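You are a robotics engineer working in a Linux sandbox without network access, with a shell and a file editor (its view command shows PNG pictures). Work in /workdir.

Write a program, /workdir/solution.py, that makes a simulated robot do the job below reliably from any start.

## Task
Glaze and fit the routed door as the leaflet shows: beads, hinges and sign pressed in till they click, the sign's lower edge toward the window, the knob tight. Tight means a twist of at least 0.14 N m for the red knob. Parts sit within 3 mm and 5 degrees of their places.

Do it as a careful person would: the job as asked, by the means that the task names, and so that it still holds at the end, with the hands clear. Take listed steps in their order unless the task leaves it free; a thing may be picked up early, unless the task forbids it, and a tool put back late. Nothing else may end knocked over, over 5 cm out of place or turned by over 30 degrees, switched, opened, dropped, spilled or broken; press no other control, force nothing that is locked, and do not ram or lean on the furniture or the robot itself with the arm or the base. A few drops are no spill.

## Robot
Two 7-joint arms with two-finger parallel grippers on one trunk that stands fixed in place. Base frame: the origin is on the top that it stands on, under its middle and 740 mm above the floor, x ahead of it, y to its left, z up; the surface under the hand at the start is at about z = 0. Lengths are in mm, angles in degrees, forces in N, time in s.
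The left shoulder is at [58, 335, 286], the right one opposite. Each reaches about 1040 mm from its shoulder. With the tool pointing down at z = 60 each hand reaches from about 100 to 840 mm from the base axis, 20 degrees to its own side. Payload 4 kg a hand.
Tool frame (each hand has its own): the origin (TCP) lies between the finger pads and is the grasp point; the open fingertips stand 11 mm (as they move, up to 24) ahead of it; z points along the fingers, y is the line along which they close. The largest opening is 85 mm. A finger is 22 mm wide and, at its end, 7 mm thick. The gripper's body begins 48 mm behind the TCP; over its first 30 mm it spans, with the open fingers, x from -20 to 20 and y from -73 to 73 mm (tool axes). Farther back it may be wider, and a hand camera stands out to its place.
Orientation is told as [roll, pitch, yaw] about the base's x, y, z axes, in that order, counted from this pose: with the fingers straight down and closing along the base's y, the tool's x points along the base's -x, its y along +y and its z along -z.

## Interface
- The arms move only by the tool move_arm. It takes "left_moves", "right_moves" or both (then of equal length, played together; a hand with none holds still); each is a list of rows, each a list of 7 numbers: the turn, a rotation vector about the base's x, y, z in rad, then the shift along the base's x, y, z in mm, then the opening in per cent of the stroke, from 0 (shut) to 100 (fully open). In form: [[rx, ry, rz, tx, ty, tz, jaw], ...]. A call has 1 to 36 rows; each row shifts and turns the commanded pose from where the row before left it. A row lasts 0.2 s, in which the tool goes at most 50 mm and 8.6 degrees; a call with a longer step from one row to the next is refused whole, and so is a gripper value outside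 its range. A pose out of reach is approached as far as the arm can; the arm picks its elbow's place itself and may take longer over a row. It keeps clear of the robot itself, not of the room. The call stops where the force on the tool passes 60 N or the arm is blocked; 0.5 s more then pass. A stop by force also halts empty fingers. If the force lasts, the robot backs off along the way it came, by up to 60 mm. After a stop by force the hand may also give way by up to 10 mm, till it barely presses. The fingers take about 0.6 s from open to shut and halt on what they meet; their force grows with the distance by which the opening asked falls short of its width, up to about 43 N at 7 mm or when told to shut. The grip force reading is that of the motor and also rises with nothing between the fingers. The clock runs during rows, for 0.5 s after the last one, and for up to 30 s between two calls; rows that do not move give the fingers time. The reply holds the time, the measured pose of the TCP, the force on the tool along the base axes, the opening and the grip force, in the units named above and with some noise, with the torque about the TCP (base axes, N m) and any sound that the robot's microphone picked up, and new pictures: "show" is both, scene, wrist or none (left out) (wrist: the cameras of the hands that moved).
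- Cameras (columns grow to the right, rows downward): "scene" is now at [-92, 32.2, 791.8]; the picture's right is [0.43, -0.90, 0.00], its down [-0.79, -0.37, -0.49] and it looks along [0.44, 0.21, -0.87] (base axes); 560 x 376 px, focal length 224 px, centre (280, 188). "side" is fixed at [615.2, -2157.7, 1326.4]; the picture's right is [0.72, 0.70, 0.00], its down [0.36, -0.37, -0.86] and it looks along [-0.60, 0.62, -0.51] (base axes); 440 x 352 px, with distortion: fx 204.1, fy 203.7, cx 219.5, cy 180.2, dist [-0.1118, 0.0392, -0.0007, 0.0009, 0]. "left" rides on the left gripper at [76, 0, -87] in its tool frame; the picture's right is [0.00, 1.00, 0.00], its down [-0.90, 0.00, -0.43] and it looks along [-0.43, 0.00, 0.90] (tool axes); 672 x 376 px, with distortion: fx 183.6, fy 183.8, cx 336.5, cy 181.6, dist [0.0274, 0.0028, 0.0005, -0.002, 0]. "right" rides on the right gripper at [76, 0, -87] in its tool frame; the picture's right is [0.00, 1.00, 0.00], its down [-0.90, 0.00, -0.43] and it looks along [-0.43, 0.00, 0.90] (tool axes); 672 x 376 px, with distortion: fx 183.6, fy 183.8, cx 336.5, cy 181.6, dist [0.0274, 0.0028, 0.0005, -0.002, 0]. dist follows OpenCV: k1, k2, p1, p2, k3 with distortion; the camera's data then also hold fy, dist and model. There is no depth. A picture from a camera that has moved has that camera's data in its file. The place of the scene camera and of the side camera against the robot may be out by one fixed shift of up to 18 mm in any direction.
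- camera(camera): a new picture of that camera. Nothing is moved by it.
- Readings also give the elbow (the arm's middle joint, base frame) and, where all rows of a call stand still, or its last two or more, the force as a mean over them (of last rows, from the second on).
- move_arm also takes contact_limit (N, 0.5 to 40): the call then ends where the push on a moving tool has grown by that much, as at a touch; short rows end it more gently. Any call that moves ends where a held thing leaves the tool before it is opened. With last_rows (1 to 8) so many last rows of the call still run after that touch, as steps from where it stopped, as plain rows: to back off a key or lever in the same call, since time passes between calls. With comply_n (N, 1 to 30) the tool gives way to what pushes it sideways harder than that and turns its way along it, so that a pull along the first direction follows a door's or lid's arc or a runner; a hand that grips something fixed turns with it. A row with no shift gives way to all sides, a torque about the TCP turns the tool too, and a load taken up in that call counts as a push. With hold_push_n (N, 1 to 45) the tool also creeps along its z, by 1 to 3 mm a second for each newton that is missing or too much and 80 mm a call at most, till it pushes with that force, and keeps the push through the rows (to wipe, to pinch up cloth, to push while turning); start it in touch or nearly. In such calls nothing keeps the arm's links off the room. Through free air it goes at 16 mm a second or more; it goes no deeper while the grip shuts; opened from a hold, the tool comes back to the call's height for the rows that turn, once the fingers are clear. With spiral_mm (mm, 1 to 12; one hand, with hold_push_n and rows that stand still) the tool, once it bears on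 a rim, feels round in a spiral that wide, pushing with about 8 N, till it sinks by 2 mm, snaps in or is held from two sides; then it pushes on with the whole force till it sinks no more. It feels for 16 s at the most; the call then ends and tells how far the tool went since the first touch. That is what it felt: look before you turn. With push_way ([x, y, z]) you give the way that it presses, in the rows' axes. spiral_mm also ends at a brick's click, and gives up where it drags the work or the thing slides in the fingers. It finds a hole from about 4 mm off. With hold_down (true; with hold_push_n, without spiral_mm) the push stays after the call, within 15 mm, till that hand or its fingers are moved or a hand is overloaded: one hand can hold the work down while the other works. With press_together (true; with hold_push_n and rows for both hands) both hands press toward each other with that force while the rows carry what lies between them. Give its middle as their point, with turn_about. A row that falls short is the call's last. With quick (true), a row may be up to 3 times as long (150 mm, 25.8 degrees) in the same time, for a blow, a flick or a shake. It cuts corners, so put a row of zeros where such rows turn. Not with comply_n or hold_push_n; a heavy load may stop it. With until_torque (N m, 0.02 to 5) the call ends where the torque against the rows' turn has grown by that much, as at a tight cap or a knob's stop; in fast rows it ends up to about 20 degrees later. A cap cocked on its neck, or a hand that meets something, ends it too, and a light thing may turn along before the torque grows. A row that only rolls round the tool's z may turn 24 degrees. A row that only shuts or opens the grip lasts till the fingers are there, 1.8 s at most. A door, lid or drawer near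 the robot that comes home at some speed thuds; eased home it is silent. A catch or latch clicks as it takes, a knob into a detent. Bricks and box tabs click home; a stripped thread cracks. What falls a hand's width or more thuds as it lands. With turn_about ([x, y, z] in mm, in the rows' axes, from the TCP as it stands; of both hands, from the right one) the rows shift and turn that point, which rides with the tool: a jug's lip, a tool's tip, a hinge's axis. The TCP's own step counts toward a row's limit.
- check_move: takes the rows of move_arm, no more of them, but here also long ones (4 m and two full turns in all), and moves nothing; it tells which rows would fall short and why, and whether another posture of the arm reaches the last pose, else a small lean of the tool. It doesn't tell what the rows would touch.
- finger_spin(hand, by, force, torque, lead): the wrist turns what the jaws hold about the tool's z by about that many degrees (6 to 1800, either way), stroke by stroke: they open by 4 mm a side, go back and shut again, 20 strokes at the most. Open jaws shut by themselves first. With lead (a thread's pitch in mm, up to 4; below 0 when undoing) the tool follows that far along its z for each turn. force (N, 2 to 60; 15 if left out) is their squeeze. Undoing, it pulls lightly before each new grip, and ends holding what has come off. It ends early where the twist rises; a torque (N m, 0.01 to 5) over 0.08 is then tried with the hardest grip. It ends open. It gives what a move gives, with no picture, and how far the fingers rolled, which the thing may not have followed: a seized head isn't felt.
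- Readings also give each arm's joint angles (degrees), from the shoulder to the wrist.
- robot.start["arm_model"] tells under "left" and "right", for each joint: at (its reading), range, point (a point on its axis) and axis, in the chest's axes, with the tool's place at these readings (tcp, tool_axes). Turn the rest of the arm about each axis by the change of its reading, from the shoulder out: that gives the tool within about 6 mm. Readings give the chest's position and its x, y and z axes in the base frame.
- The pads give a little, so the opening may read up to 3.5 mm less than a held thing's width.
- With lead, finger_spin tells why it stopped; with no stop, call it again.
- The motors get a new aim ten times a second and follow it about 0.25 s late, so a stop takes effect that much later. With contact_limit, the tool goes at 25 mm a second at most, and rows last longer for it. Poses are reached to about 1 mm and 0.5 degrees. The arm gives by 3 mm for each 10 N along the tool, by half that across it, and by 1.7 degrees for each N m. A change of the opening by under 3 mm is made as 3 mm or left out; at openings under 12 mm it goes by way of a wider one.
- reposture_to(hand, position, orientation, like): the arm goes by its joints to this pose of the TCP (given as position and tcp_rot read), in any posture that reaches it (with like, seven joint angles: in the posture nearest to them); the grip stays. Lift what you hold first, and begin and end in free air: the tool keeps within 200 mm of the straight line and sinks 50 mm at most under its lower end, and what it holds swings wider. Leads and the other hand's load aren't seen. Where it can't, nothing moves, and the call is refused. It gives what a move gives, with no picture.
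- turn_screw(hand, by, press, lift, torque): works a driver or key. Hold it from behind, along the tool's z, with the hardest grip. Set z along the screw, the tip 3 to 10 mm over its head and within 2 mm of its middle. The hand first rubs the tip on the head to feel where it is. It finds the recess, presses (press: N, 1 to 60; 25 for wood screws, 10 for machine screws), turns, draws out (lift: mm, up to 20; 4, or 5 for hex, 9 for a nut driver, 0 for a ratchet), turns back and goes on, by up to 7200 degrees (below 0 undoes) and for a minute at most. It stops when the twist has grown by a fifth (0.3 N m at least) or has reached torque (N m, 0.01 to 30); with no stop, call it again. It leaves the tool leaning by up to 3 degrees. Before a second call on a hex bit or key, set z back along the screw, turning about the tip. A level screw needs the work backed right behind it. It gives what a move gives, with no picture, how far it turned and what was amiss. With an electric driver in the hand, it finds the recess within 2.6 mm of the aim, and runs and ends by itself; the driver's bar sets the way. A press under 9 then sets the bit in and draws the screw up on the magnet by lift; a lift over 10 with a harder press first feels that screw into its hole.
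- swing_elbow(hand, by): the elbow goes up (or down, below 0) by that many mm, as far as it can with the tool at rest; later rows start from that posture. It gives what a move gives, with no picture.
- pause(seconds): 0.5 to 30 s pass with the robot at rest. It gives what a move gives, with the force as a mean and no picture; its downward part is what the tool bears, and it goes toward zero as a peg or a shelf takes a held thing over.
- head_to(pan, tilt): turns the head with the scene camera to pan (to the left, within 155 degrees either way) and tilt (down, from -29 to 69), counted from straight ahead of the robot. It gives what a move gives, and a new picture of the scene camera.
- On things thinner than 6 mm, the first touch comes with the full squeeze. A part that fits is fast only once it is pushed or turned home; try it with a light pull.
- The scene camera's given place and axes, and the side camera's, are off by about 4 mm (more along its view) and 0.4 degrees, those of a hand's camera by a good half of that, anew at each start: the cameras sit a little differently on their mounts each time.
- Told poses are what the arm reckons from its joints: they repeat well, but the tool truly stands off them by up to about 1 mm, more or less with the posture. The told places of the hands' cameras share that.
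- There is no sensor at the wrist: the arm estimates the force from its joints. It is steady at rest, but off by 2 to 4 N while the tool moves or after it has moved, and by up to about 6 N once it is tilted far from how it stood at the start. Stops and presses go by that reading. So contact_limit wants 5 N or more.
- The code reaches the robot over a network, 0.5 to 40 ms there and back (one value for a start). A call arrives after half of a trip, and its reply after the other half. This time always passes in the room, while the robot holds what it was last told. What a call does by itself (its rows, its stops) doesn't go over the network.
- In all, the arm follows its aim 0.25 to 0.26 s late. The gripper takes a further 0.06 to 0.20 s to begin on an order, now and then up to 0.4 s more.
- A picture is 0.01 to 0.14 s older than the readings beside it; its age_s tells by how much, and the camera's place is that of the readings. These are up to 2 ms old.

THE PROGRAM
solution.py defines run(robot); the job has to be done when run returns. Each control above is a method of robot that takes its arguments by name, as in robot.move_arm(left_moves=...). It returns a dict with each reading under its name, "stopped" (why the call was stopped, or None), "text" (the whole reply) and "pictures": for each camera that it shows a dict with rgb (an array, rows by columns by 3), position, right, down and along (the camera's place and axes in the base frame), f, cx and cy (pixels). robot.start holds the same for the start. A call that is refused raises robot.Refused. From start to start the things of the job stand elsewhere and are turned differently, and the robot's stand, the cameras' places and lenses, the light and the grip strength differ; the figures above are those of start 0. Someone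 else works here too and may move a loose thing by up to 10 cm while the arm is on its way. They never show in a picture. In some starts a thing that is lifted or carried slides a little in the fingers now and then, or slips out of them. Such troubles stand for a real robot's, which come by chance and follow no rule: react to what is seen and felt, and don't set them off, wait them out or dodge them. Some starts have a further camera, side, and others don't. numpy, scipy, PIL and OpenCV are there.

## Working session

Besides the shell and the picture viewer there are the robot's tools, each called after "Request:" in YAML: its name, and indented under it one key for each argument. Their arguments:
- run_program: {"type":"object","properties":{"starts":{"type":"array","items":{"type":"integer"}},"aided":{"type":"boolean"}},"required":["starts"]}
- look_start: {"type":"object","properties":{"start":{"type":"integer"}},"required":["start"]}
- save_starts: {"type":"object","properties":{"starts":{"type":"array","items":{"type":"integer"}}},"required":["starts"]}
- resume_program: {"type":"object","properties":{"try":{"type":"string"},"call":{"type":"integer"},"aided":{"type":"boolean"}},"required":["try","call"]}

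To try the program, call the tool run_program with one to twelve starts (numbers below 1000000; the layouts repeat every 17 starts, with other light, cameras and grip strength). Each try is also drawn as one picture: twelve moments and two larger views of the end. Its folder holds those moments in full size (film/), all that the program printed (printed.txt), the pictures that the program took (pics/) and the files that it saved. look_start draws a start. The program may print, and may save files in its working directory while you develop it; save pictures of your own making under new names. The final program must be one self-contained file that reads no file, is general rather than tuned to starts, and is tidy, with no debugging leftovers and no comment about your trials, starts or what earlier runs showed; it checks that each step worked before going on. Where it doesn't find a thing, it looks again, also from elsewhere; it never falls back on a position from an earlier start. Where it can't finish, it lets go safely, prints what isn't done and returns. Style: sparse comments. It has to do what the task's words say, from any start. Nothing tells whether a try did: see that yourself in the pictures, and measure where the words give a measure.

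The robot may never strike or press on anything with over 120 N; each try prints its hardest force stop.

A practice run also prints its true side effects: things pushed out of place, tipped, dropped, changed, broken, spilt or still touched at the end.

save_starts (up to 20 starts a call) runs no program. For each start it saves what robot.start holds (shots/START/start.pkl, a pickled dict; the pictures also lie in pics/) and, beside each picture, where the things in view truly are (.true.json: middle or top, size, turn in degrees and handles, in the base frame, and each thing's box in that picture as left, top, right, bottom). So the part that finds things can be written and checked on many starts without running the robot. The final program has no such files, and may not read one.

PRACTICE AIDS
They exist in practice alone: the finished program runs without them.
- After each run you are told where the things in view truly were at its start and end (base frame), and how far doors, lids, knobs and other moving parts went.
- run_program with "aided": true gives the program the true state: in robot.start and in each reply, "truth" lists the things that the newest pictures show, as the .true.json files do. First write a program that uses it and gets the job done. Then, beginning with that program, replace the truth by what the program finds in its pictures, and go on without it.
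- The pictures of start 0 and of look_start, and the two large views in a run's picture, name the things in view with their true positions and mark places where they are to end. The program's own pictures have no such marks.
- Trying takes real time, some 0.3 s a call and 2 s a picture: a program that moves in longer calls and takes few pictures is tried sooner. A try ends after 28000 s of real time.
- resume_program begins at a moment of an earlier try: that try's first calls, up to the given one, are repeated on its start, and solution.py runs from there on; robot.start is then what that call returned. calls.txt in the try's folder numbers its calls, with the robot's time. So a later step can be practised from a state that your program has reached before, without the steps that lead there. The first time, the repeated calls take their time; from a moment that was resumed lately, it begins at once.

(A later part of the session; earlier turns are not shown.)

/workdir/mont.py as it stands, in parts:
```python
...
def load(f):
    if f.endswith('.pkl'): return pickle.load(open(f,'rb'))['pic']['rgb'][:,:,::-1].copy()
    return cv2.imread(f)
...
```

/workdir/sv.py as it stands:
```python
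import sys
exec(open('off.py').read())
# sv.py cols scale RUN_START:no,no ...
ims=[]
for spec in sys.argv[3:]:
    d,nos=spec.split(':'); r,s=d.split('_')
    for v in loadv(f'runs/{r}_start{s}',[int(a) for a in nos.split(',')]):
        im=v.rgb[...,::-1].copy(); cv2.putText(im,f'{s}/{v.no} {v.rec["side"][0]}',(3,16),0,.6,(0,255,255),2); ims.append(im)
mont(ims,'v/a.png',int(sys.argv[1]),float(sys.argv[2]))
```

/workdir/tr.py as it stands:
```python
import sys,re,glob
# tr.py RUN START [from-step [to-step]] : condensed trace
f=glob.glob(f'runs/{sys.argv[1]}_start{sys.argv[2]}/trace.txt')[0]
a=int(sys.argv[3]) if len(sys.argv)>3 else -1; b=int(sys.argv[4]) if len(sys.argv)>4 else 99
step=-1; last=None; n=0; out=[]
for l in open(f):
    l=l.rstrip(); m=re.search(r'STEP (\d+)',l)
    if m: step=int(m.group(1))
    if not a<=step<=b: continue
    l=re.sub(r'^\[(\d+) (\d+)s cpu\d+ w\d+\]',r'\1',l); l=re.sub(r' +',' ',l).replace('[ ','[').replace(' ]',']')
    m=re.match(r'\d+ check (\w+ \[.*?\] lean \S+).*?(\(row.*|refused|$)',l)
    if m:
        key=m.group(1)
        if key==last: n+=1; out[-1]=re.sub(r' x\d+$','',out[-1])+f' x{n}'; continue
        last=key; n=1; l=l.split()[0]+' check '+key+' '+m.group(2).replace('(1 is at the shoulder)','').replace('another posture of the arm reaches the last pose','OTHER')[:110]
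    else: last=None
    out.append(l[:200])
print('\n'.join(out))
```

```bash
cd /workdir && head -8 runs/031_start31/calls.txt | cut -c1-260; python3 - <<'E'
import pickle,glob,numpy as np
for n in range(0,37):
    try: s=pickle.load(open(f'shots/{n}/start.pkl','rb'))
    except Exception as e: print(n,e); continue
    print(n,n%17, s['left_position'], s['left_joint angles'], '|', s['right_position'], s['right_joint angles'])
print(s['arm_model']['left']['range'], s['arm_model']['right']['range'])
E
```

```text
1 0.1 s check_move
2 1.4 s move_arm
3 4.4 s swing_elbow
4 5.1 s move_arm
5 5.3 s check_move
6 6.8 s move_arm
7 7.5 s move_arm
8 8.8 s check_move
0 0 [441.9, 610.4, 303.0] [-18.8, 24.0, 27.4, 78.8, -11.0, 79.8, -133.8] | [373.8, 42.0, 294.5] [52.3, 25.0, 4.1, 76.5, -1.8, 78.5, 131.9]
1 1 [416.4, 596.8, 310.6] [-20.8, 19.5, 23.3, 83.2, -7.7, 79.0, -135.6] | [499.3, -335.2, 244.5] [-43.4, 42.1, -76.7, 91.0, 41.4, 80.2, 142.7]
2 2 [427.9, 458.4, 251.5] [16.9, 17.4, 47.5, 101.7, -13.9, 66.9, -145.2] | [373.5, 47.4, 352.1] [52.5, 24.6, 4.2, 66.6, -1.8, 88.7, 131.3]
3 3 [478.5, 522.1, 335.8] [-0.8, 22.5, 37.3, 76.7, -13.4, 85.2, -143.0] | [374.5, 29.4, 255.9] [48.6, 25.4, -0.1, 83.3, 0.0, 71.4, 131.4]
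4 4 [441.6, 426.8, 267.7] [30.6, 20.3, 61.3, 99.3, -18.7, 71.6, -144.6] | [375.9, 12.8, 260.8] [46.8, 23.6, -0.5, 85.1, 0.2, 71.3, 132.6]
5 5 [435.7, 460.0, 340.0] [17.9, 14.4, 48.7, 88.1, -10.8, 82.4, -148.6] | [373.4, 47.0, 339.5] [52.4, 24.7, 4.0, 68.7, -1.8, 86.6, 131.2]
6 6 [430.9, 330.9, 349.6] [-54.4, 34.7, -94.0, 88.3, 34.8, 93.7, 142.2] | [372.9, -53.4, 296.6] [33.1, 16.3, -11.0, 89.6, 3.2, 74.4, 135.6]
7 7 [506.5, 473.1, 262.6] [5.7, 25.9, 36.3, 85.6, -15.8, 73.4, -147.8] | [536.8, -84.7, 285.1] [14.1, 34.7, -25.1, 65.5, 14.1, 82.7, 142.9]
8 8 [461.1, 424.8, 275.2] [29.3, 22.8, 60.8, 95.0, -20.5, 74.4, -144.8] | [372.7, -45.0, 306.6] [35.7, 16.6, -8.6, 87.0, 2.5, 76.5, 135.5]
9 9 [438.3, 460.6, 251.5] [7.1, 16.9, 34.4, 99.8, -10.4, 66.4, -149.6] | [376.0, -12.5, 312.2] [43.7, 19.5, -1.8, 81.7, 0.6, 78.8, 134.4]
10 10 [427.3, 451.1, 326.4] [25.7, 14.5, 57.0, 92.3, -12.3, 79.9, -147.3] | [369.8, 70.4, 354.8] [52.7, 27.1, 1.0, 62.2, -0.5, 90.7, 128.2]
11 11 [444.8, 429.7, 302.4] [8.8, 13.6, 30.0, 93.3, -7.0, 74.9, -157.6] | [374.9, -29.1, 329.4] [40.3, 17.4, -4.5, 81.5, 1.3, 81.1, 135.2]
12 12 [406.9, 489.1, 350.3] [-1.7, 9.7, 28.3, 88.7, -4.6, 82.7, -149.8] | [375.6, 27.3, 254.0] [48.4, 25.3, -0.1, 83.8, 0.0, 70.9, 131.5]
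13 13 [403.4, 622.1, 302.8] [-33.2, 19.9, 10.7, 83.0, -3.8, 77.4, -135.9] | [368.9, 73.9, 326.4] [56.1, 27.5, 6.5, 66.7, -3.0, 85.9, 129.8]
14 14 [490.3, 506.2, 337.8] [10.6, 26.4, 54.4, 75.9, -21.3, 88.0, -138.4] | [373.9, 46.4, 266.5] [50.2, 26.5, 0.2, 79.5, -0.1, 73.9, 130.0]
15 15 [435.4, 440.2, 336.8] [14.5, 12.3, 39.4, 89.5, -7.9, 81.0, -154.5] | [375.7, -15.4, 269.5] [43.4, 20.7, -1.9, 88.0, 0.7, 71.3, 134.6]
16 16 [489.0, 392.3, 336.3] [14.9, 18.0, 33.0, 81.8, -9.7, 83.1, -161.9] | [375.4, -21.4, 326.8] [41.0, 18.3, -4.5, 80.8, 1.4, 81.0, 134.5]
17 0 [356.8, 554.0, 355.0] [-20.6, 8.0, 19.7, 89.3, -2.7, 83.1, -139.5] | [375.4, 21.6, 281.3] [47.8, 23.6, -0.1, 81.2, 0.1, 75.2, 132.0]
18 1 [486.5, 574.3, 244.7] [-11.6, 29.0, 29.3, 82.7, -14.5, 72.1, -137.7] | [499.3, -335.8, 244.6] [37.3, 28.2, 57.7, 93.8, -24.7, 71.9, -154.8]
19 2 [393.2, 488.5, 318.8] [-1.3, 8.8, 28.8, 95.7, -4.3, 76.7, -149.2] | [375.4, 28.8, 307.4] [48.1, 23.6, -0.7, 76.4, 0.3, 80.0, 131.3]
20 3 [423.6, 609.1, 259.8] [-27.2, 22.8, 15.2, 87.2, -6.2, 70.9, -136.7] | [376.5, 0.7, 321.5] [48.9, 20.3, 4.2, 78.7, -1.5, 80.9, 135.2]
21 4 [405.7, 472.0, 343.8] [8.8, 9.1, 37.8, 91.3, -5.9, 81.5, -150.4] | [375.4, -29.5, 290.6] [39.0, 18.6, -6.2, 87.1, 2.1, 74.3, 134.5]
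22 5 [430.4, 538.1, 254.3] [-4.7, 20.2, 34.2, 94.8, -11.9, 68.7, -138.4] | [376.1, 10.0, 260.6] [45.0, 23.5, -2.9, 85.5, 1.2, 71.1, 132.0]
23 6 [478.4, 477.3, 316.4] [3.8, 20.0, 33.8, 83.0, -11.1, 80.3, -149.6] | [375.5, -22.6, 292.4] [41.8, 19.1, -3.3, 85.9, 1.1, 75.0, 134.8]
24 7 [492.5, 457.3, 258.6] [20.5, 29.0, 57.9, 89.8, -25.1, 75.2, -139.3] | [375.5, -20.6, 280.7] [41.3, 19.8, -4.2, 87.2, 1.5, 73.1, 134.3]
25 8 [472.1, 342.6, 278.5] [28.2, 17.9, 40.6, 94.3, -12.1, 72.3, -165.3] | [376.2, -10.2, 331.3] [46.1, 19.2, 1.4, 78.5, -0.4, 82.3, 135.2]
26 9 [452.8, 547.9, 283.0] [-8.5, 21.6, 30.1, 86.5, -11.0, 74.9, -140.3] | [376.2, 13.0, 257.9] [46.4, 23.8, -1.2, 85.4, 0.5, 70.8, 132.3]
27 10 [431.5, 497.5, 303.9] [2.0, 15.4, 34.9, 91.5, -9.0, 76.0, -145.8] | [372.2, 55.5, 295.4] [52.2, 26.3, 2.1, 74.3, -0.9, 79.4, 129.9]
28 11 [472.0, 408.8, 304.9] [13.8, 17.0, 33.6, 89.1, -9.5, 76.9, -159.2] | [371.5, -57.5, 331.5] [31.8, 14.9, -12.2, 84.9, 3.2, 80.5, 135.8]
29 12 [410.3, 630.2, 300.6] [-31.1, 21.6, 14.4, 81.1, -5.4, 78.1, -134.4] | [374.7, 35.5, 256.9] [49.3, 25.8, 0.3, 82.4, -0.1, 71.7, 131.0]
30 13 [437.5, 634.8, 329.1] [-25.6, 24.6, 22.1, 72.1, -9.0, 85.0, -133.4] | [370.2, 65.2, 244.9] [51.7, 29.0, 0.0, 79.4, 0.0, 71.5, 128.3]
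31 14 [368.1, 399.6, 338.6] [-129.4, -36.6, -68.3, 98.4, -33.9, 95.7, -118.0] | [373.9, 40.7, 273.4] [50.5, 25.7, 1.5, 79.5, -0.7, 74.9, 130.9]
32 15 [480.3, 578.5, 255.8] [-14.8, 27.7, 25.4, 81.8, -12.0, 73.3, -138.8] | [376.5, -1.7, 293.9] [44.8, 21.0, -1.5, 82.8, 0.6, 76.1, 133.5]
33 16 [526.4, 494.2, 279.1] [7.3, 30.8, 45.6, 78.0, -21.8, 80.1, -142.1] | [373.4, -48.6, 306.5] [34.0, 16.4, -10.5, 87.5, 3.2, 76.3, 135.1]
34 0 [427.9, 549.6, 351.5] [-8.3, 16.8, 31.9, 80.3, -8.8, 85.4, -140.1] | [375.8, 1.2, 337.0] [46.2, 20.2, 0.1, 76.1, -0.1, 83.7, 134.0]
35 1 [385.4, 494.6, 350.5] [-8.6, 7.1, 21.4, 91.2, -2.6, 82.2, -149.8] | [499.1, -335.3, 244.1] [-43.4, 42.1, -76.7, 91.0, 41.4, 80.2, 142.7]
36 2 [481.2, 496.3, 257.7] [7.3, 25.4, 43.4, 89.4, -18.0, 72.3, -141.1] | [376.0, 14.6, 248.7] [46.0, 24.5, -2.0, 86.2, 0.9, 69.4, 131.8]
[[-175.0, 175.0], [-126.0, 126.0], [-175.0, 175.0], [2.0, 145.0], [-175.0, 175.0], [-117.0, 117.0], [-175.0, 175.0]] [[-175.0, 175.0], [-126.0, 126.0], [-175.0, 175.0], [2.0, 145.0], [-175.0, 175.0], [-117.0, 117.0], [-175.0, 175.0]]
```

```bash
cd /workdir && python3 tr.py 031 35 3 | grep -v swivel | cut -c1-260 | head -40; echo; python3 tr.py 031 44 7 | grep -v swivel | cut -c1-260 | head -50; cat fake.py
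```

```text
173 STEP 3 short bead
183 found short bead [469.32 -0.59 5.5] [64.9 75.7 75.7] like 0.95 [26, 27, 28] 2.51
183 pick right cost 22.28 lean 6.00 offset -34 fits False 31
191 pregrasp 29 [-0.48 -0.28 0.03 0.02 0. -0.04] like 0.94 0.97
194 shut 16.80 off [-0.44 0.01 0.01]
194 handover [370. 0. 95.] offset 16 pitch 12.00
212 swung 30 [1.27 -0.01 -0.71 0. -54.97 -0.] like [np.float64(0.0), np.float64(0.97)]
212 TROUBLE the short bead has swung in the fingers
212 TROUBLE found no way on with the part in hand
212 TROUBLE found no way on with the part in hand
212 TROUBLE found no way on with the part in hand
212 TROUBLE found no way on with the part in hand
212 TROUBLE found no way on with the part in hand
212 TROUBLE found no way on with the part in hand
212 TROUBLE found no way on with the part in hand
212 TROUBLE found no way on with the part in hand
212 TROUBLE found no way on with the part in hand
212 TROUBLE found no way on with the part in hand
212 TROUBLE found no way on with the part in hand
230 END

417 STEP 7 hinge
427 found hinge [535.42 638.53 8.35] [-74.34 -2.92 -159.42] like 0.92 [58, 59, 60]
427 pick left cost 61.53 lean 2.00 offset 0 fits False 62
430 pregrasp 61 [0.06 0.28 -0.01 0.02 -0.09 -0.2] like 0.94 0.94
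433 shut 48.10 off [-0.28 -0.16 -0.18]
433 set down
451 found hinge [344.34 85.89 32.35] [13.17 -48.81 28.25] like 0.95 [62, 63, 64]
451 pick left cost 8.94 lean 34.00 offset 0 fits True 54
461 pregrasp 65 [-0.06 0.4 -0.15 0.32 -0.04 -0.35] like 0.96 0.96
464 shut 40.00 off [0.29 -0.49 0.33]
468 >> stopped (left hand): the held thing left the tool; the commanded pose is now the measured one
468 TROUBLE the hinge slipped out of the left hand
480 found hinge [388.78 150.19 26.04] [45.73 -23.37 -136.68] like 0.79 [66, 67, 68]
480 TROUBLE the hinge could not be reached
547 found hinge [367.32 141.08 33.99] [-39.2 0.85 24.47] like 0.85 [82, 83, 84]
547 TROUBLE the hinge could not be reached
556 found hinge [375.77 152.05 12.49] [6.5 -42.49 -53.95] like 0.83 [85, 86, 87]
556 TROUBLE the hinge could not be reached
565 found hinge [388.25 151.34 27.58] [42.85 -39.21 -133.65] like 0.81 [88, 89, 90]
565 TROUBLE the hinge could not be reached
574 found hinge [374.96 152.41 14.29] [8.2 -44.77 -52.9] like 0.80 [91, 92, 93]
574 TROUBLE the hinge could not be reached
583 found hinge [376.88 152.49 10.14] [-15.93 -41.76 -54.07] like 0.80 [94, 95, 96]
583 TROUBLE the hinge could not be reached
592 found hinge [370.6 155.73 26.67] [137.76 -78.16 51.06] like 0.79 [97, 98, 99]
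592 TROUBLE the hinge could not be reached
601 found hinge [391.44 151.41 16.48] [31.93 20.91 -130.59] like 0.80 [100, 101, 102]
601 TROUBLE the hinge could not be reached
610 found hinge [374.17 157.07 27.05] [121.12 -77.85 37.84] like 0.80 [103, 104, 105]
610 TROUBLE the hinge could not be reached
619 found hinge [367.49 140.95 34.12] [-40.59 0.29 23.88] like 0.81 [106, 107, 108]
619 TROUBLE the hinge could not be reached
628 found hinge [373.75 157.78 27.42] [122.59 -75.34 42.83] like 0.80 [109, 110, 111]
628 TROUBLE the hinge could not be reached
631 END
exec(open('off.py').read())
def trace(*a): print(*[f'{x:.2f}' if isinstance(x, float) else x for x in a])
def restored(folder, n, upto=None):
    s = pickle.load(open(f'runs/{folder}/state{n}.pkl', 'rb'))
    job = Job(types.SimpleNamespace(start=s['start'], Refused=KeyError))
    for h, d in zip(job.hands, s['hands']): h.__dict__.update(d); h.pose = h.aim; h.joints = h.posture(h.pose)
    def view(no):
        r = pickle.load(open(f'runs/{folder}/v{no:03d}.pkl', 'rb')); v = View(job.hands[r['side'] == 'right'], r['pic'], r['tool'], r['opening']); v.no = no; return v
    for no, seen in s['views']:
        v = view(no); v.seen = np.unpackbits(seen)[:v.seen.size].reshape(v.seen.shape) > 0; job.views.append(v)
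    room = job.room = Room(s['frame'], job.views[:2], [h.shoulder for h in job.hands]); room.door, room.leaflets, room.walls = s['door'], s['leaflets'], s['walls']
    room.relief = Relief(room.chart, job.views[:2], job.views[:2], room.known()); room.relief.tops = s["tops"]; room.relief.halo = 30 - 5 * cv2.distanceTransform((s["tops"] < 60).astype(np.uint8), cv2.DIST_L2, 3).clip(0, 6)
    todo = [(kind, target) for kind, targets in STEPS for target in targets]; room.parts = todo[:n]
    for v in job.views: job.mark(v)
    def more(nos):
        vs=[view(no) for no in nos]
        for v in vs: job.mark(v)
        job.views += vs; return vs
    return job, todo[n], more
def put(h,T): h.pose=h.aim=T; h.joints=h.posture(T)
def perfect():
    def follow(self, poses): put(self, poses[-1])
    def journey(self, poses):
        print('   journey', self.side, len(poses), poses[-1][:3,3].round(), 'top', max(T[2,3] for T in poses).round()); put(self, poses[-1])
    Hand.follow, Hand.journey, Hand.can_follow = follow, journey, lambda self, poses: True
```

```bash
cd /workdir && cat src/b_models.py src/e_room.py
```

```text
# ---------------------------------------------------------------- the robot

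DOWN = np.diag([-1.0, 1.0, -1.0, 1.0])
UPPER_ARM, FOREARM, WRIST = 421.0, 314.0, 310.0
STROKE = 85.0
PAD = 11.0
CAMERA = (76.0, 0.0, -87.0)
MAST = [box((-100, 40), (-55, 60), (0, 100)),
        np.vstack([box((-78, -22), (-28, 28), (100,)), box((-188, -132), (-28, 28), (800,))])]


def tip_reach(opening):
    return np.interp(opening, (0, 20, 38, 59, 72, 85), (24.2, 24.2, 22.8, 19.3, 15.8, 11.0))


@functools.lru_cache(None)
def gripper(opening):
    """Fingertips, fingers, links, palm, wrist and what stands out from it, in the tool frame."""
    tip, y = tip_reach(opening), opening / 2
    finger = [box((-PAD, PAD), (y, y + 7), (tip - 7, tip)),
              box((-PAD, PAD), (y, y + 13), (tip - 43, tip - 7)),
              np.vstack([box((-14, 14), (y, y + 33), (tip - 44,)), box((-19, 19), (5, 65 + y / 5), (-78, -98))])]
    return Shape([s * (1, side, 1) for s in finger for side in (1, -1)] + [
        box((-20, 20), (-42, 42), (-100, -57)),
        lathe((42, -100), (48, -WRIST - 45), sides=6),
        box((40, 100), (-15, 15), (-125, -82)),
        box((-56, -30), (-16, 16), (-125, -80)),
        box((40, 86), (-46, 46), (-182, -155))], step=25)


@functools.lru_cache(None)
def fingers(opening):
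    return Shape(gripper(opening).solids[:7], step=8)


# ---------------------------------------------------------------- the door
# Its frame: origin on the bench under its middle, x toward the hinges, y toward the sign.

FACE = 24.0
GLASS_TOP = 16.0
REBATE = (58.0, 95.0)
POCKET = (50.8, 13.8)
POCKET_Y = 123.0
HOLES = [(79.0, y, FACE) for y in (-99.0, -71.0, 71.0, 99.0)]
STUD_X = -79.0
PITCH = 1.0
WORK_AREA = ((-420, 400), (-540, 640))

DOOR = Shape([box((-114, 114), (-164, 164), (0, 6)), box((-100, 100), (-150, 150), (0, GLASS_TOP)),
              box((STUD_X - 3, STUD_X + 3), (-3, 3), (FACE, 36))]
             + [box((s * 58, s * 100), (-150, 150), (0, FACE)) for s in (1, -1)]
             + [box((-100, 100), (s * 95, s * 150), (0, FACE)) for s in (1, -1)]
             + [box((s * 75, s * 114), (t * 125, t * 164), (0, 20)) for s in (1, -1) for t in (1, -1)], step=100)
LEAFLET = Shape([np.vstack([box((0, 193), (-210, 210), (0,)), box((134,), (-210, 210), (265,))])], step=15)


# ---------------------------------------------------------------- the parts

Grip = collections.namedtuple('Grip', 'tool width cost fits offset')


def pinches(seat, width, pitches, offsets=(0,), fits=False):
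    """Grips across the y of a frame, with the fingertips no deeper than its origin."""
    return [Grip(seat @ shift(offset, 0, PAD * abs(np.sin(np.radians(pitch)))) @ turn('y', pitch) @ turn('z', flip)
                 @ shift(z=tip_reach(width)) @ DOWN, width, (pitch / 10) ** 2 + fits * abs(offset) / 8, fits, offset)
            for pitch in pitches for offset in offsets for flip in (0, 180)]


def clasps(middle, width, pitches, depth, fits=False):
    """Grips across y from all round a point, with the fingertips past it."""
    return [Grip(shift(*middle) @ turn('y', pitch) @ turn('z', flip) @ shift(z=tip_reach(width) - depth) @ DOWN,
                 width, 8 - depth + fits * (pitch / 8) ** 2, fits, 0) for pitch in pitches for flip in (0, 180)]


def bar(length, width):
    """A chart pattern for a strip with nothing of its colour round it."""
    x, y = length / 2, width / 2
    return [(-x, x, -y, y, 1), (-x, x, y + 6, y + 14, -0.2), (-x, x, -y - 14, -y - 6, -0.2),
            (x + 8, x + 24, -y, y, -0.3), (-x - 24, -x - 8, -y, y, -0.3)]


class Kind:
    """A sort of part: its look, the ways it can lie (the right way up first), and how it can be held."""

    def __init__(self, name, colour, solids, pattern, yaws, spins, rests, twins, grips, unseen=(), rim=FACE,
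                 proud=1.5, snaps=True, drops=()):
        self.name, self.colour, self.pattern, self.yaws, self.spins = name, colour, pattern, yaws, spins
        self.rests, self.twins, self.grips = rests, twins, grips
        self.rim = rim          # the highest level that it has to clear on its way in
        self.proud = proud      # how high it stands in its place before it is driven home
        self.snaps = snaps
        # Ways to lay it down, each led by a cost; from some it tips over into a better rest.
        self.drops = [(cost, turn('y', pitch)) for pitch, cost in drops] or [(20 * n, T) for n, T in enumerate(rests)]
        self.shape = Shape(solids, step=2.5)
        self.body = Shape(solids + list(unseen), step=12)
        self.middle = self.shape.cloud.mean(0)
        self.touches = pinches(shift(*self.summit(np.eye(4), (0, 0, 0))), 0, LEANS)

    def summit(self, T, point=None):
        """Where it is met from above, over a point of its own: its middle unless told otherwise."""
        point = self.middle if point is None else np.array(point)
        depth = self.shape.hit(point + 100 * T[2, :3], point[None])[0]
        return apply(T, point) + (0, 0, 100 * (1 - depth))

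    def foot(self, T):
        return apply(T, self.body.corners)[:, 2].min()

    def resting(self, T, level):
        return shift(z=level - self.foot(T)) @ T

    def tilt(self, T, rest):
        """How far it lies from a rest."""
        return min(angle((T @ twin)[2, :3], rest[2, :3]) for twin in self.twins)

    def lies_at(self, T, place):
        x, y, z = (inv(place) @ T)[:3, 3]
        twist = min(apart(T @ twin, place)[1] for twin in (FLIPS if self in BEADS else self.twins))
        if self in BEADS:
            x /= 4      # its ends are hard to see there
        return np.hypot(x, y) < 3 and z < self.proud + 2 and twist < (18 if self is KNOB else 4)


LEVEL = np.eye(4)
LEANS = (0, -6, 6, -12, 12, -18, 18)
STEEP = LEANS + (-26, 26, -35, 35)
HALF_TURN = range(0, 180, 6)
FULL_TURN = range(0, 360, 30)
FLIPS = [LEVEL] + [turn(axis, 180) for axis in 'zxy']
ROLLS = [turn('x', roll) for roll in (0, 90, -90, 180)]


def bead(name, length, offsets, rim):
    return Kind(name, 'brown', [box((-length / 2, length / 2), (-5.5, 5.5), (-8.5, 8.5))], bar(length, 11), HALF_TURN,
                (0,), ROLLS, FLIPS[:2],
                pinches(shift(z=2), 11, LEANS, (0, -16, 16) + offsets, fits=True)
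                + [g for roll in ROLLS[1:3] for g in pinches(roll @ shift(z=-3.5), 17, STEEP, offsets)]
                + pinches(ROLLS[3] @ shift(z=2), 11, LEANS, (0,) + offsets[:2]), rim=rim, proud=2.0)


PANE = Kind('pane', 'green', [box((-33, 33), (-11, 11), (3, 15)), box((-11, 11), (-33, 33), (3, 15))],
            [(-33, 33, -11, 11, 0.5), (-11, 11, -33, 33, 0.5)]
            + [(x - 8, x + 8, y - 8, y + 8, -0.25) for x in (-27, 27) for y in (-27, 27)], range(0, 90, 10), (0,),
            [LEVEL], FLIPS[:2],
            [g for yaw in (0, 90) for g in pinches(shift(z=4.5) @ turn('z', yaw), 66, LEANS + (-24, 24), fits=True)],
            unseen=[box((-57, 57), (-94, 94), (0, 3))], proud=0.0, snaps=False)
GLASS = Shape(PANE.body.solids[2:], step=4)
LONG_BEAD = bead('long bead', 189, (-36, 36, -56, 56), FACE)
SHORT_BEAD = bead('short bead', 92, (-34, 34), 33.0)
BEADS = (LONG_BEAD, SHORT_BEAD)
GRAIN = (-6, -6, 1, 5, 4, 8)     # how much lighter a bead's side is 1 to 6 mm above its middle than below
SIGN = Kind('sign', 'green', [box((-49.8, 49.8), (-12.8, 12.8), (-5.8, 5.8))], bar(100, 20), HALF_TURN, (0,),
            ROLLS, [LEVEL],
            pinches(shift(z=-0.5), 26, LEANS, (0, -16, 16, -34, 34), fits=True)
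            + [g for roll in ROLLS[1:3] for g in pinches(roll @ shift(z=3), 12, STEEP, (0, -36, 36))]
            + pinches(ROLLS[3] @ shift(z=-3.5), 26, STEEP, (0, -36, 36)))
LETTERS = np.array([[c == '#' for c in row] for row in (
    '..########...##..##########...########..##########........####.....###.##########...',
    '..###........##..###....###...###..........###...........######....###.####....###..',
    '..########...##..#########.....#######.....###..........########...###.####....###..',
    '..###........##..###...###..........###....###.........##########..###.####...####..',
    '..###........##..###....###...########.....###.........###....###..###..#########...')], float)
HINGE = Kind('hinge', 'brass',
             [box((-10.9, 23.5), (-23.8, 23.8), (0, 3)), box((-6.8, 6.8), (-19.8, 19.8), (3, 10.4)),
              apply(shift(23.5, 0, 5.2) @ turn('x', 90), lathe((4.2, -23.8), (4.2, 23.8), sides=8)),
              box((23.8, 26), (-23.8, 23.8), (5.2, 23.6))],
             [(-16, 16, -16, 16, 1.3), (-44, 44, -44, 44, -0.6)], (0,), FULL_TURN,
             [turn('y', pitch) for pitch in (24.8, -50, 95, 204)], [LEVEL],
             pinches(shift(z=4), 40, (0, -6, 6, -12, 12, -16, 16), fits=True)
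             + [g for depth in (3, 8) for g in clasps((9, 0, 5), 48, range(0, 360, 12), depth)],
             unseen=[lathe((3.6, 0), (3.6, -8), (1.5, -10.5), sides=6) + (0, y, 0) for y in (-14, 14)], proud=9.0,
             drops=((24.8, 0), (45, 6), (5, 6), (70, 12), (-50, 20), (-60, 26), (105, 24), (120, 26), (204, 60)))
KNOB = Kind('knob', 'red', [lathe((8.6, 0), (8.6, 16)), lathe((9, 15), (16.1, 17.2), (16.1, 27.2), (12.2, 30.3), (1, 31))],
            [(-10, 10, -10, 10, 1.2), (-32, 32, -32, 32, -0.6)], (0,), FULL_TURN,
            [LEVEL, turn('y', 66), turn('y', 175)], [turn('z', yaw) for yaw in range(0, 360, 30)],
            clasps((0, 0, 22.2), 32, (0, -10, 10, -20, 20), 8, fits=True)
            + clasps((0, 0, 22.2), 32, range(30, 181, 15), 6), rim=36.0, proud=6.4, snaps=False,
            drops=((0, 0), (66, 20), (90, 24), (175, 60)))

STEPS = [(PANE, [shift(z=13)]),
         (LONG_BEAD, [shift(s * 52.2, 0, 24.5) @ turn('z', s * 90) for s in (1, -1)]),
         (SHORT_BEAD, [shift(0, s * 89.2, 24.5) @ turn('z', 90 + s * 90) for s in (1, -1)]),
         (SIGN, [shift(0, POCKET_Y, 26.8)]),
         (HINGE, [shift(77.7, y, FACE) for y in (85, -85)]),
         (KNOB, [shift(STUD_X, 0, FACE)])]


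# ---------------------------------------------------------------- the room

def find_door(views):
    pattern = [(-100, 100, -150, 150, 1.4), (-46, 46, -83, 83, -0.8), (-128, -108, -110, 110, -0.15),
               (108, 128, -110, 110, -0.15), (-60, 60, 158, 178, -0.15), (-60, 60, -178, -158, -0.15)]
    chart = Chart(np.eye(4), (-200, 950), (-950, 950), 5)
    for _, T in chart.matches(views, 'pale', [FACE], pattern, range(0, 180, 4), 0.4, 150):
        options = [fitted(door_edges, shift(z=-FACE) @ T @ turn('z', flip), views,
                          firmness((10, 10, 0.05), (0.01, 0.01, 5)), (6, 4, 3, 2)) for flip in (0, 180)]
        door, misfit = max(options, key=lambda option: hole_contrast(views, option[0]))
        if misfit < 1.2 and hole_contrast(views, door) > 0.08:
            return door
    return None


def hole_contrast(views, door):
    """How much darker the face is where the hinges' holes should be."""
    spots = np.array(HOLES)[:, None] + np.vstack([lathe((2, 0), sides=4), lathe((11, 0), sides=4)])
    contrasts = [0.0]
    for view in views:
        uv = view.pixels(apply(door, spots))
        light = sample(view.rgb, uv).mean(-1)[view.sees(uv).all(1)]
        contrasts += list(1 - light[:, :4].min(1) / np.maximum(np.median(light[:, 4:], axis=1), 1))
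    return np.median(contrasts)


class Relief:
    """How high things may stand on the bench, judged by their outlines in the views."""

    LEVELS = (3, 9, 16, 24, 34, 46, 60, 76, 95)

    def __init__(self, chart, fresh, views, known):
        self.chart, self.tops = chart, np.zeros(chart.grid.shape[:2], np.float32)
        standing = np.ones(self.tops.shape, bool)
        for shape, T in known:
            footprint = ConvexHull(apply(inv(chart.frame) @ T, shape.corners)[:, :2]).equations
            standing &= (chart.grid[..., :2] @ footprint[:, :2].T + footprint[:, 2]).max(-1) > 4
        for low, high in zip(self.LEVELS, self.LEVELS[1:]):
            standing &= chart.evidence(fresh if low < 30 else views, 'thing', low)[0] > 0.97
            self.tops[standing] = high
        self.tops = cv2.dilate(self.tops, np.ones((3, 3), np.uint8))
        cells = cv2.distanceTransform((self.tops < 60).astype(np.uint8), cv2.DIST_L2, 3)
        self.halo = 30 - chart.cell * cells.clip(0, 30 / chart.cell)

    def risk(self, points):
        """The cost of reaching into those things, or near the tall ones."""
        cells = (apply(inv(self.chart.frame), points) - self.chart.grid[0, 0])[:, 1::-1] / self.chart.cell
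        depth = np.clip((sample(self.tops, cells, cv2.INTER_NEAREST) - points[:, 2]).max(), 0, 15)
        return 2 * depth + (sample(self.halo, cells) * (points[:, 2] < 105)).max() ** 2 / 80


class Room:
    """The door with its fitted parts, and what else the hands have to keep clear of."""

    def __init__(self, door, views, shoulders):
        self.door, self.parts = door, []
        self.chart = Chart(door, (-450, 560), (-1150, 900), 5)
        feet = [lathe((46, 0), (46, 340)) + (x, y, 0) for x, y, _ in shoulders]
        self.robot = Shape(MAST + feet, step=100)
        self.leaflets = self.find_leaflets(views)
        self.walls = self.find_walls(views)
        self.relief = None

    def find_leaflets(self, views):
        pattern = [(3, 30, -210, 210, 1), (-30, -3, -210, 210, -1), (3, 25, 225, 265, -0.2), (3, 25, -265, -225, -0.2)]
        leaflets = []
        spots = self.chart.matches(views, 'white', [0], pattern, range(-39, 40, 3), 0.4, 350)
        for _, T in sorted(spots, key=lambda spot: spot[1][:3, 3] @ self.door[:3, 0]):
            face = apply(T, [(x, y, 2 * x) for x in range(10, 100, 10) for y in range(-190, 200, 20)])
            if sum(view.shows('white', uv := view.pixels(face))[view.sees(uv)].sum() for view in views) > 50:
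                leaflets.append(T)
                for view in views:
                    view.hide(LEAFLET, T, 6)
        return leaflets

    def find_walls(self, views):
        """Outward normals and distances of the walls that stand square to the door."""
        wall, seen = self.chart.evidence(views, 'wall', 0)
        places = self.chart.grid[..., :2]
        seen &= places[..., 0] > -100
        walls = []
        for axis, sign in ((0, 1), (1, 1), (1, -1)):
            way = sign * np.take(places[..., axis], 0, 1 - axis)[::sign]
            count = seen.sum(1 - axis)[::sign]
            share = (wall * seen).sum(1 - axis)[::sign] / np.maximum(count, 1)
            solid = np.convolve((share > 0.6) & (count > 8), np.ones(14))[13:] == 14
            for distance in way[solid & (way > 200)][:1]:
                normal = sign * self.door[:3, axis]
                walls.append((normal, distance - 8 + normal @ self.door[:3, 3]))
                seen &= sign * places[..., axis] < distance
        return walls

    def known(self):
        return [(DOOR, self.door)] + [(LEAFLET, T) for T in self.leaflets]

    def risk(self, solids, relief=None):
        """The cost of being near the furniture or in things on the bench; inf for a touch."""
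        cloud = np.vstack([apply(T, shape.cloud) for shape, T in solids])
        sills = np.where(cloud[:, 2] > 280, 65, 0)
        gap = min([self.robot.distance(cloud).min()]
                  + [LEAFLET.distance(apply(inv(T), cloud)).min() + 6 for T in self.leaflets]
                  + [(distance - cloud @ normal - sills).min() for normal, distance in self.walls])
        relief = relief or self.relief
        return np.inf if gap < 8 else max(0, 30 - gap) ** 2 / 60 + (relief.risk(cloud) if relief else 0)

    def squeeze(self, opening, T):
        """The cost of the gripper's being near the bench, the door or the fitted parts; inf for a touch."""
        hand = gripper(opening)
        gap = min([apply(T, hand.corners)[:, 2].min(), hand.gap(DOOR, inv(T) @ self.door)]
                  + [hand.gap(kind.body, inv(T) @ self.door @ place) + 0.5 for kind, place in self.parts
                     if np.linalg.norm(apply(self.door, place[:3, 3]) - T[:3, 3]) < 170])
        return np.inf if gap < 0.5 else 3 * max(0, 1.9 - gap)
```

```bash
cd /workdir && python3 sv.py 2 1 031_35:30,31 031_44:65,66,67,68
```

```text
(no output)
```

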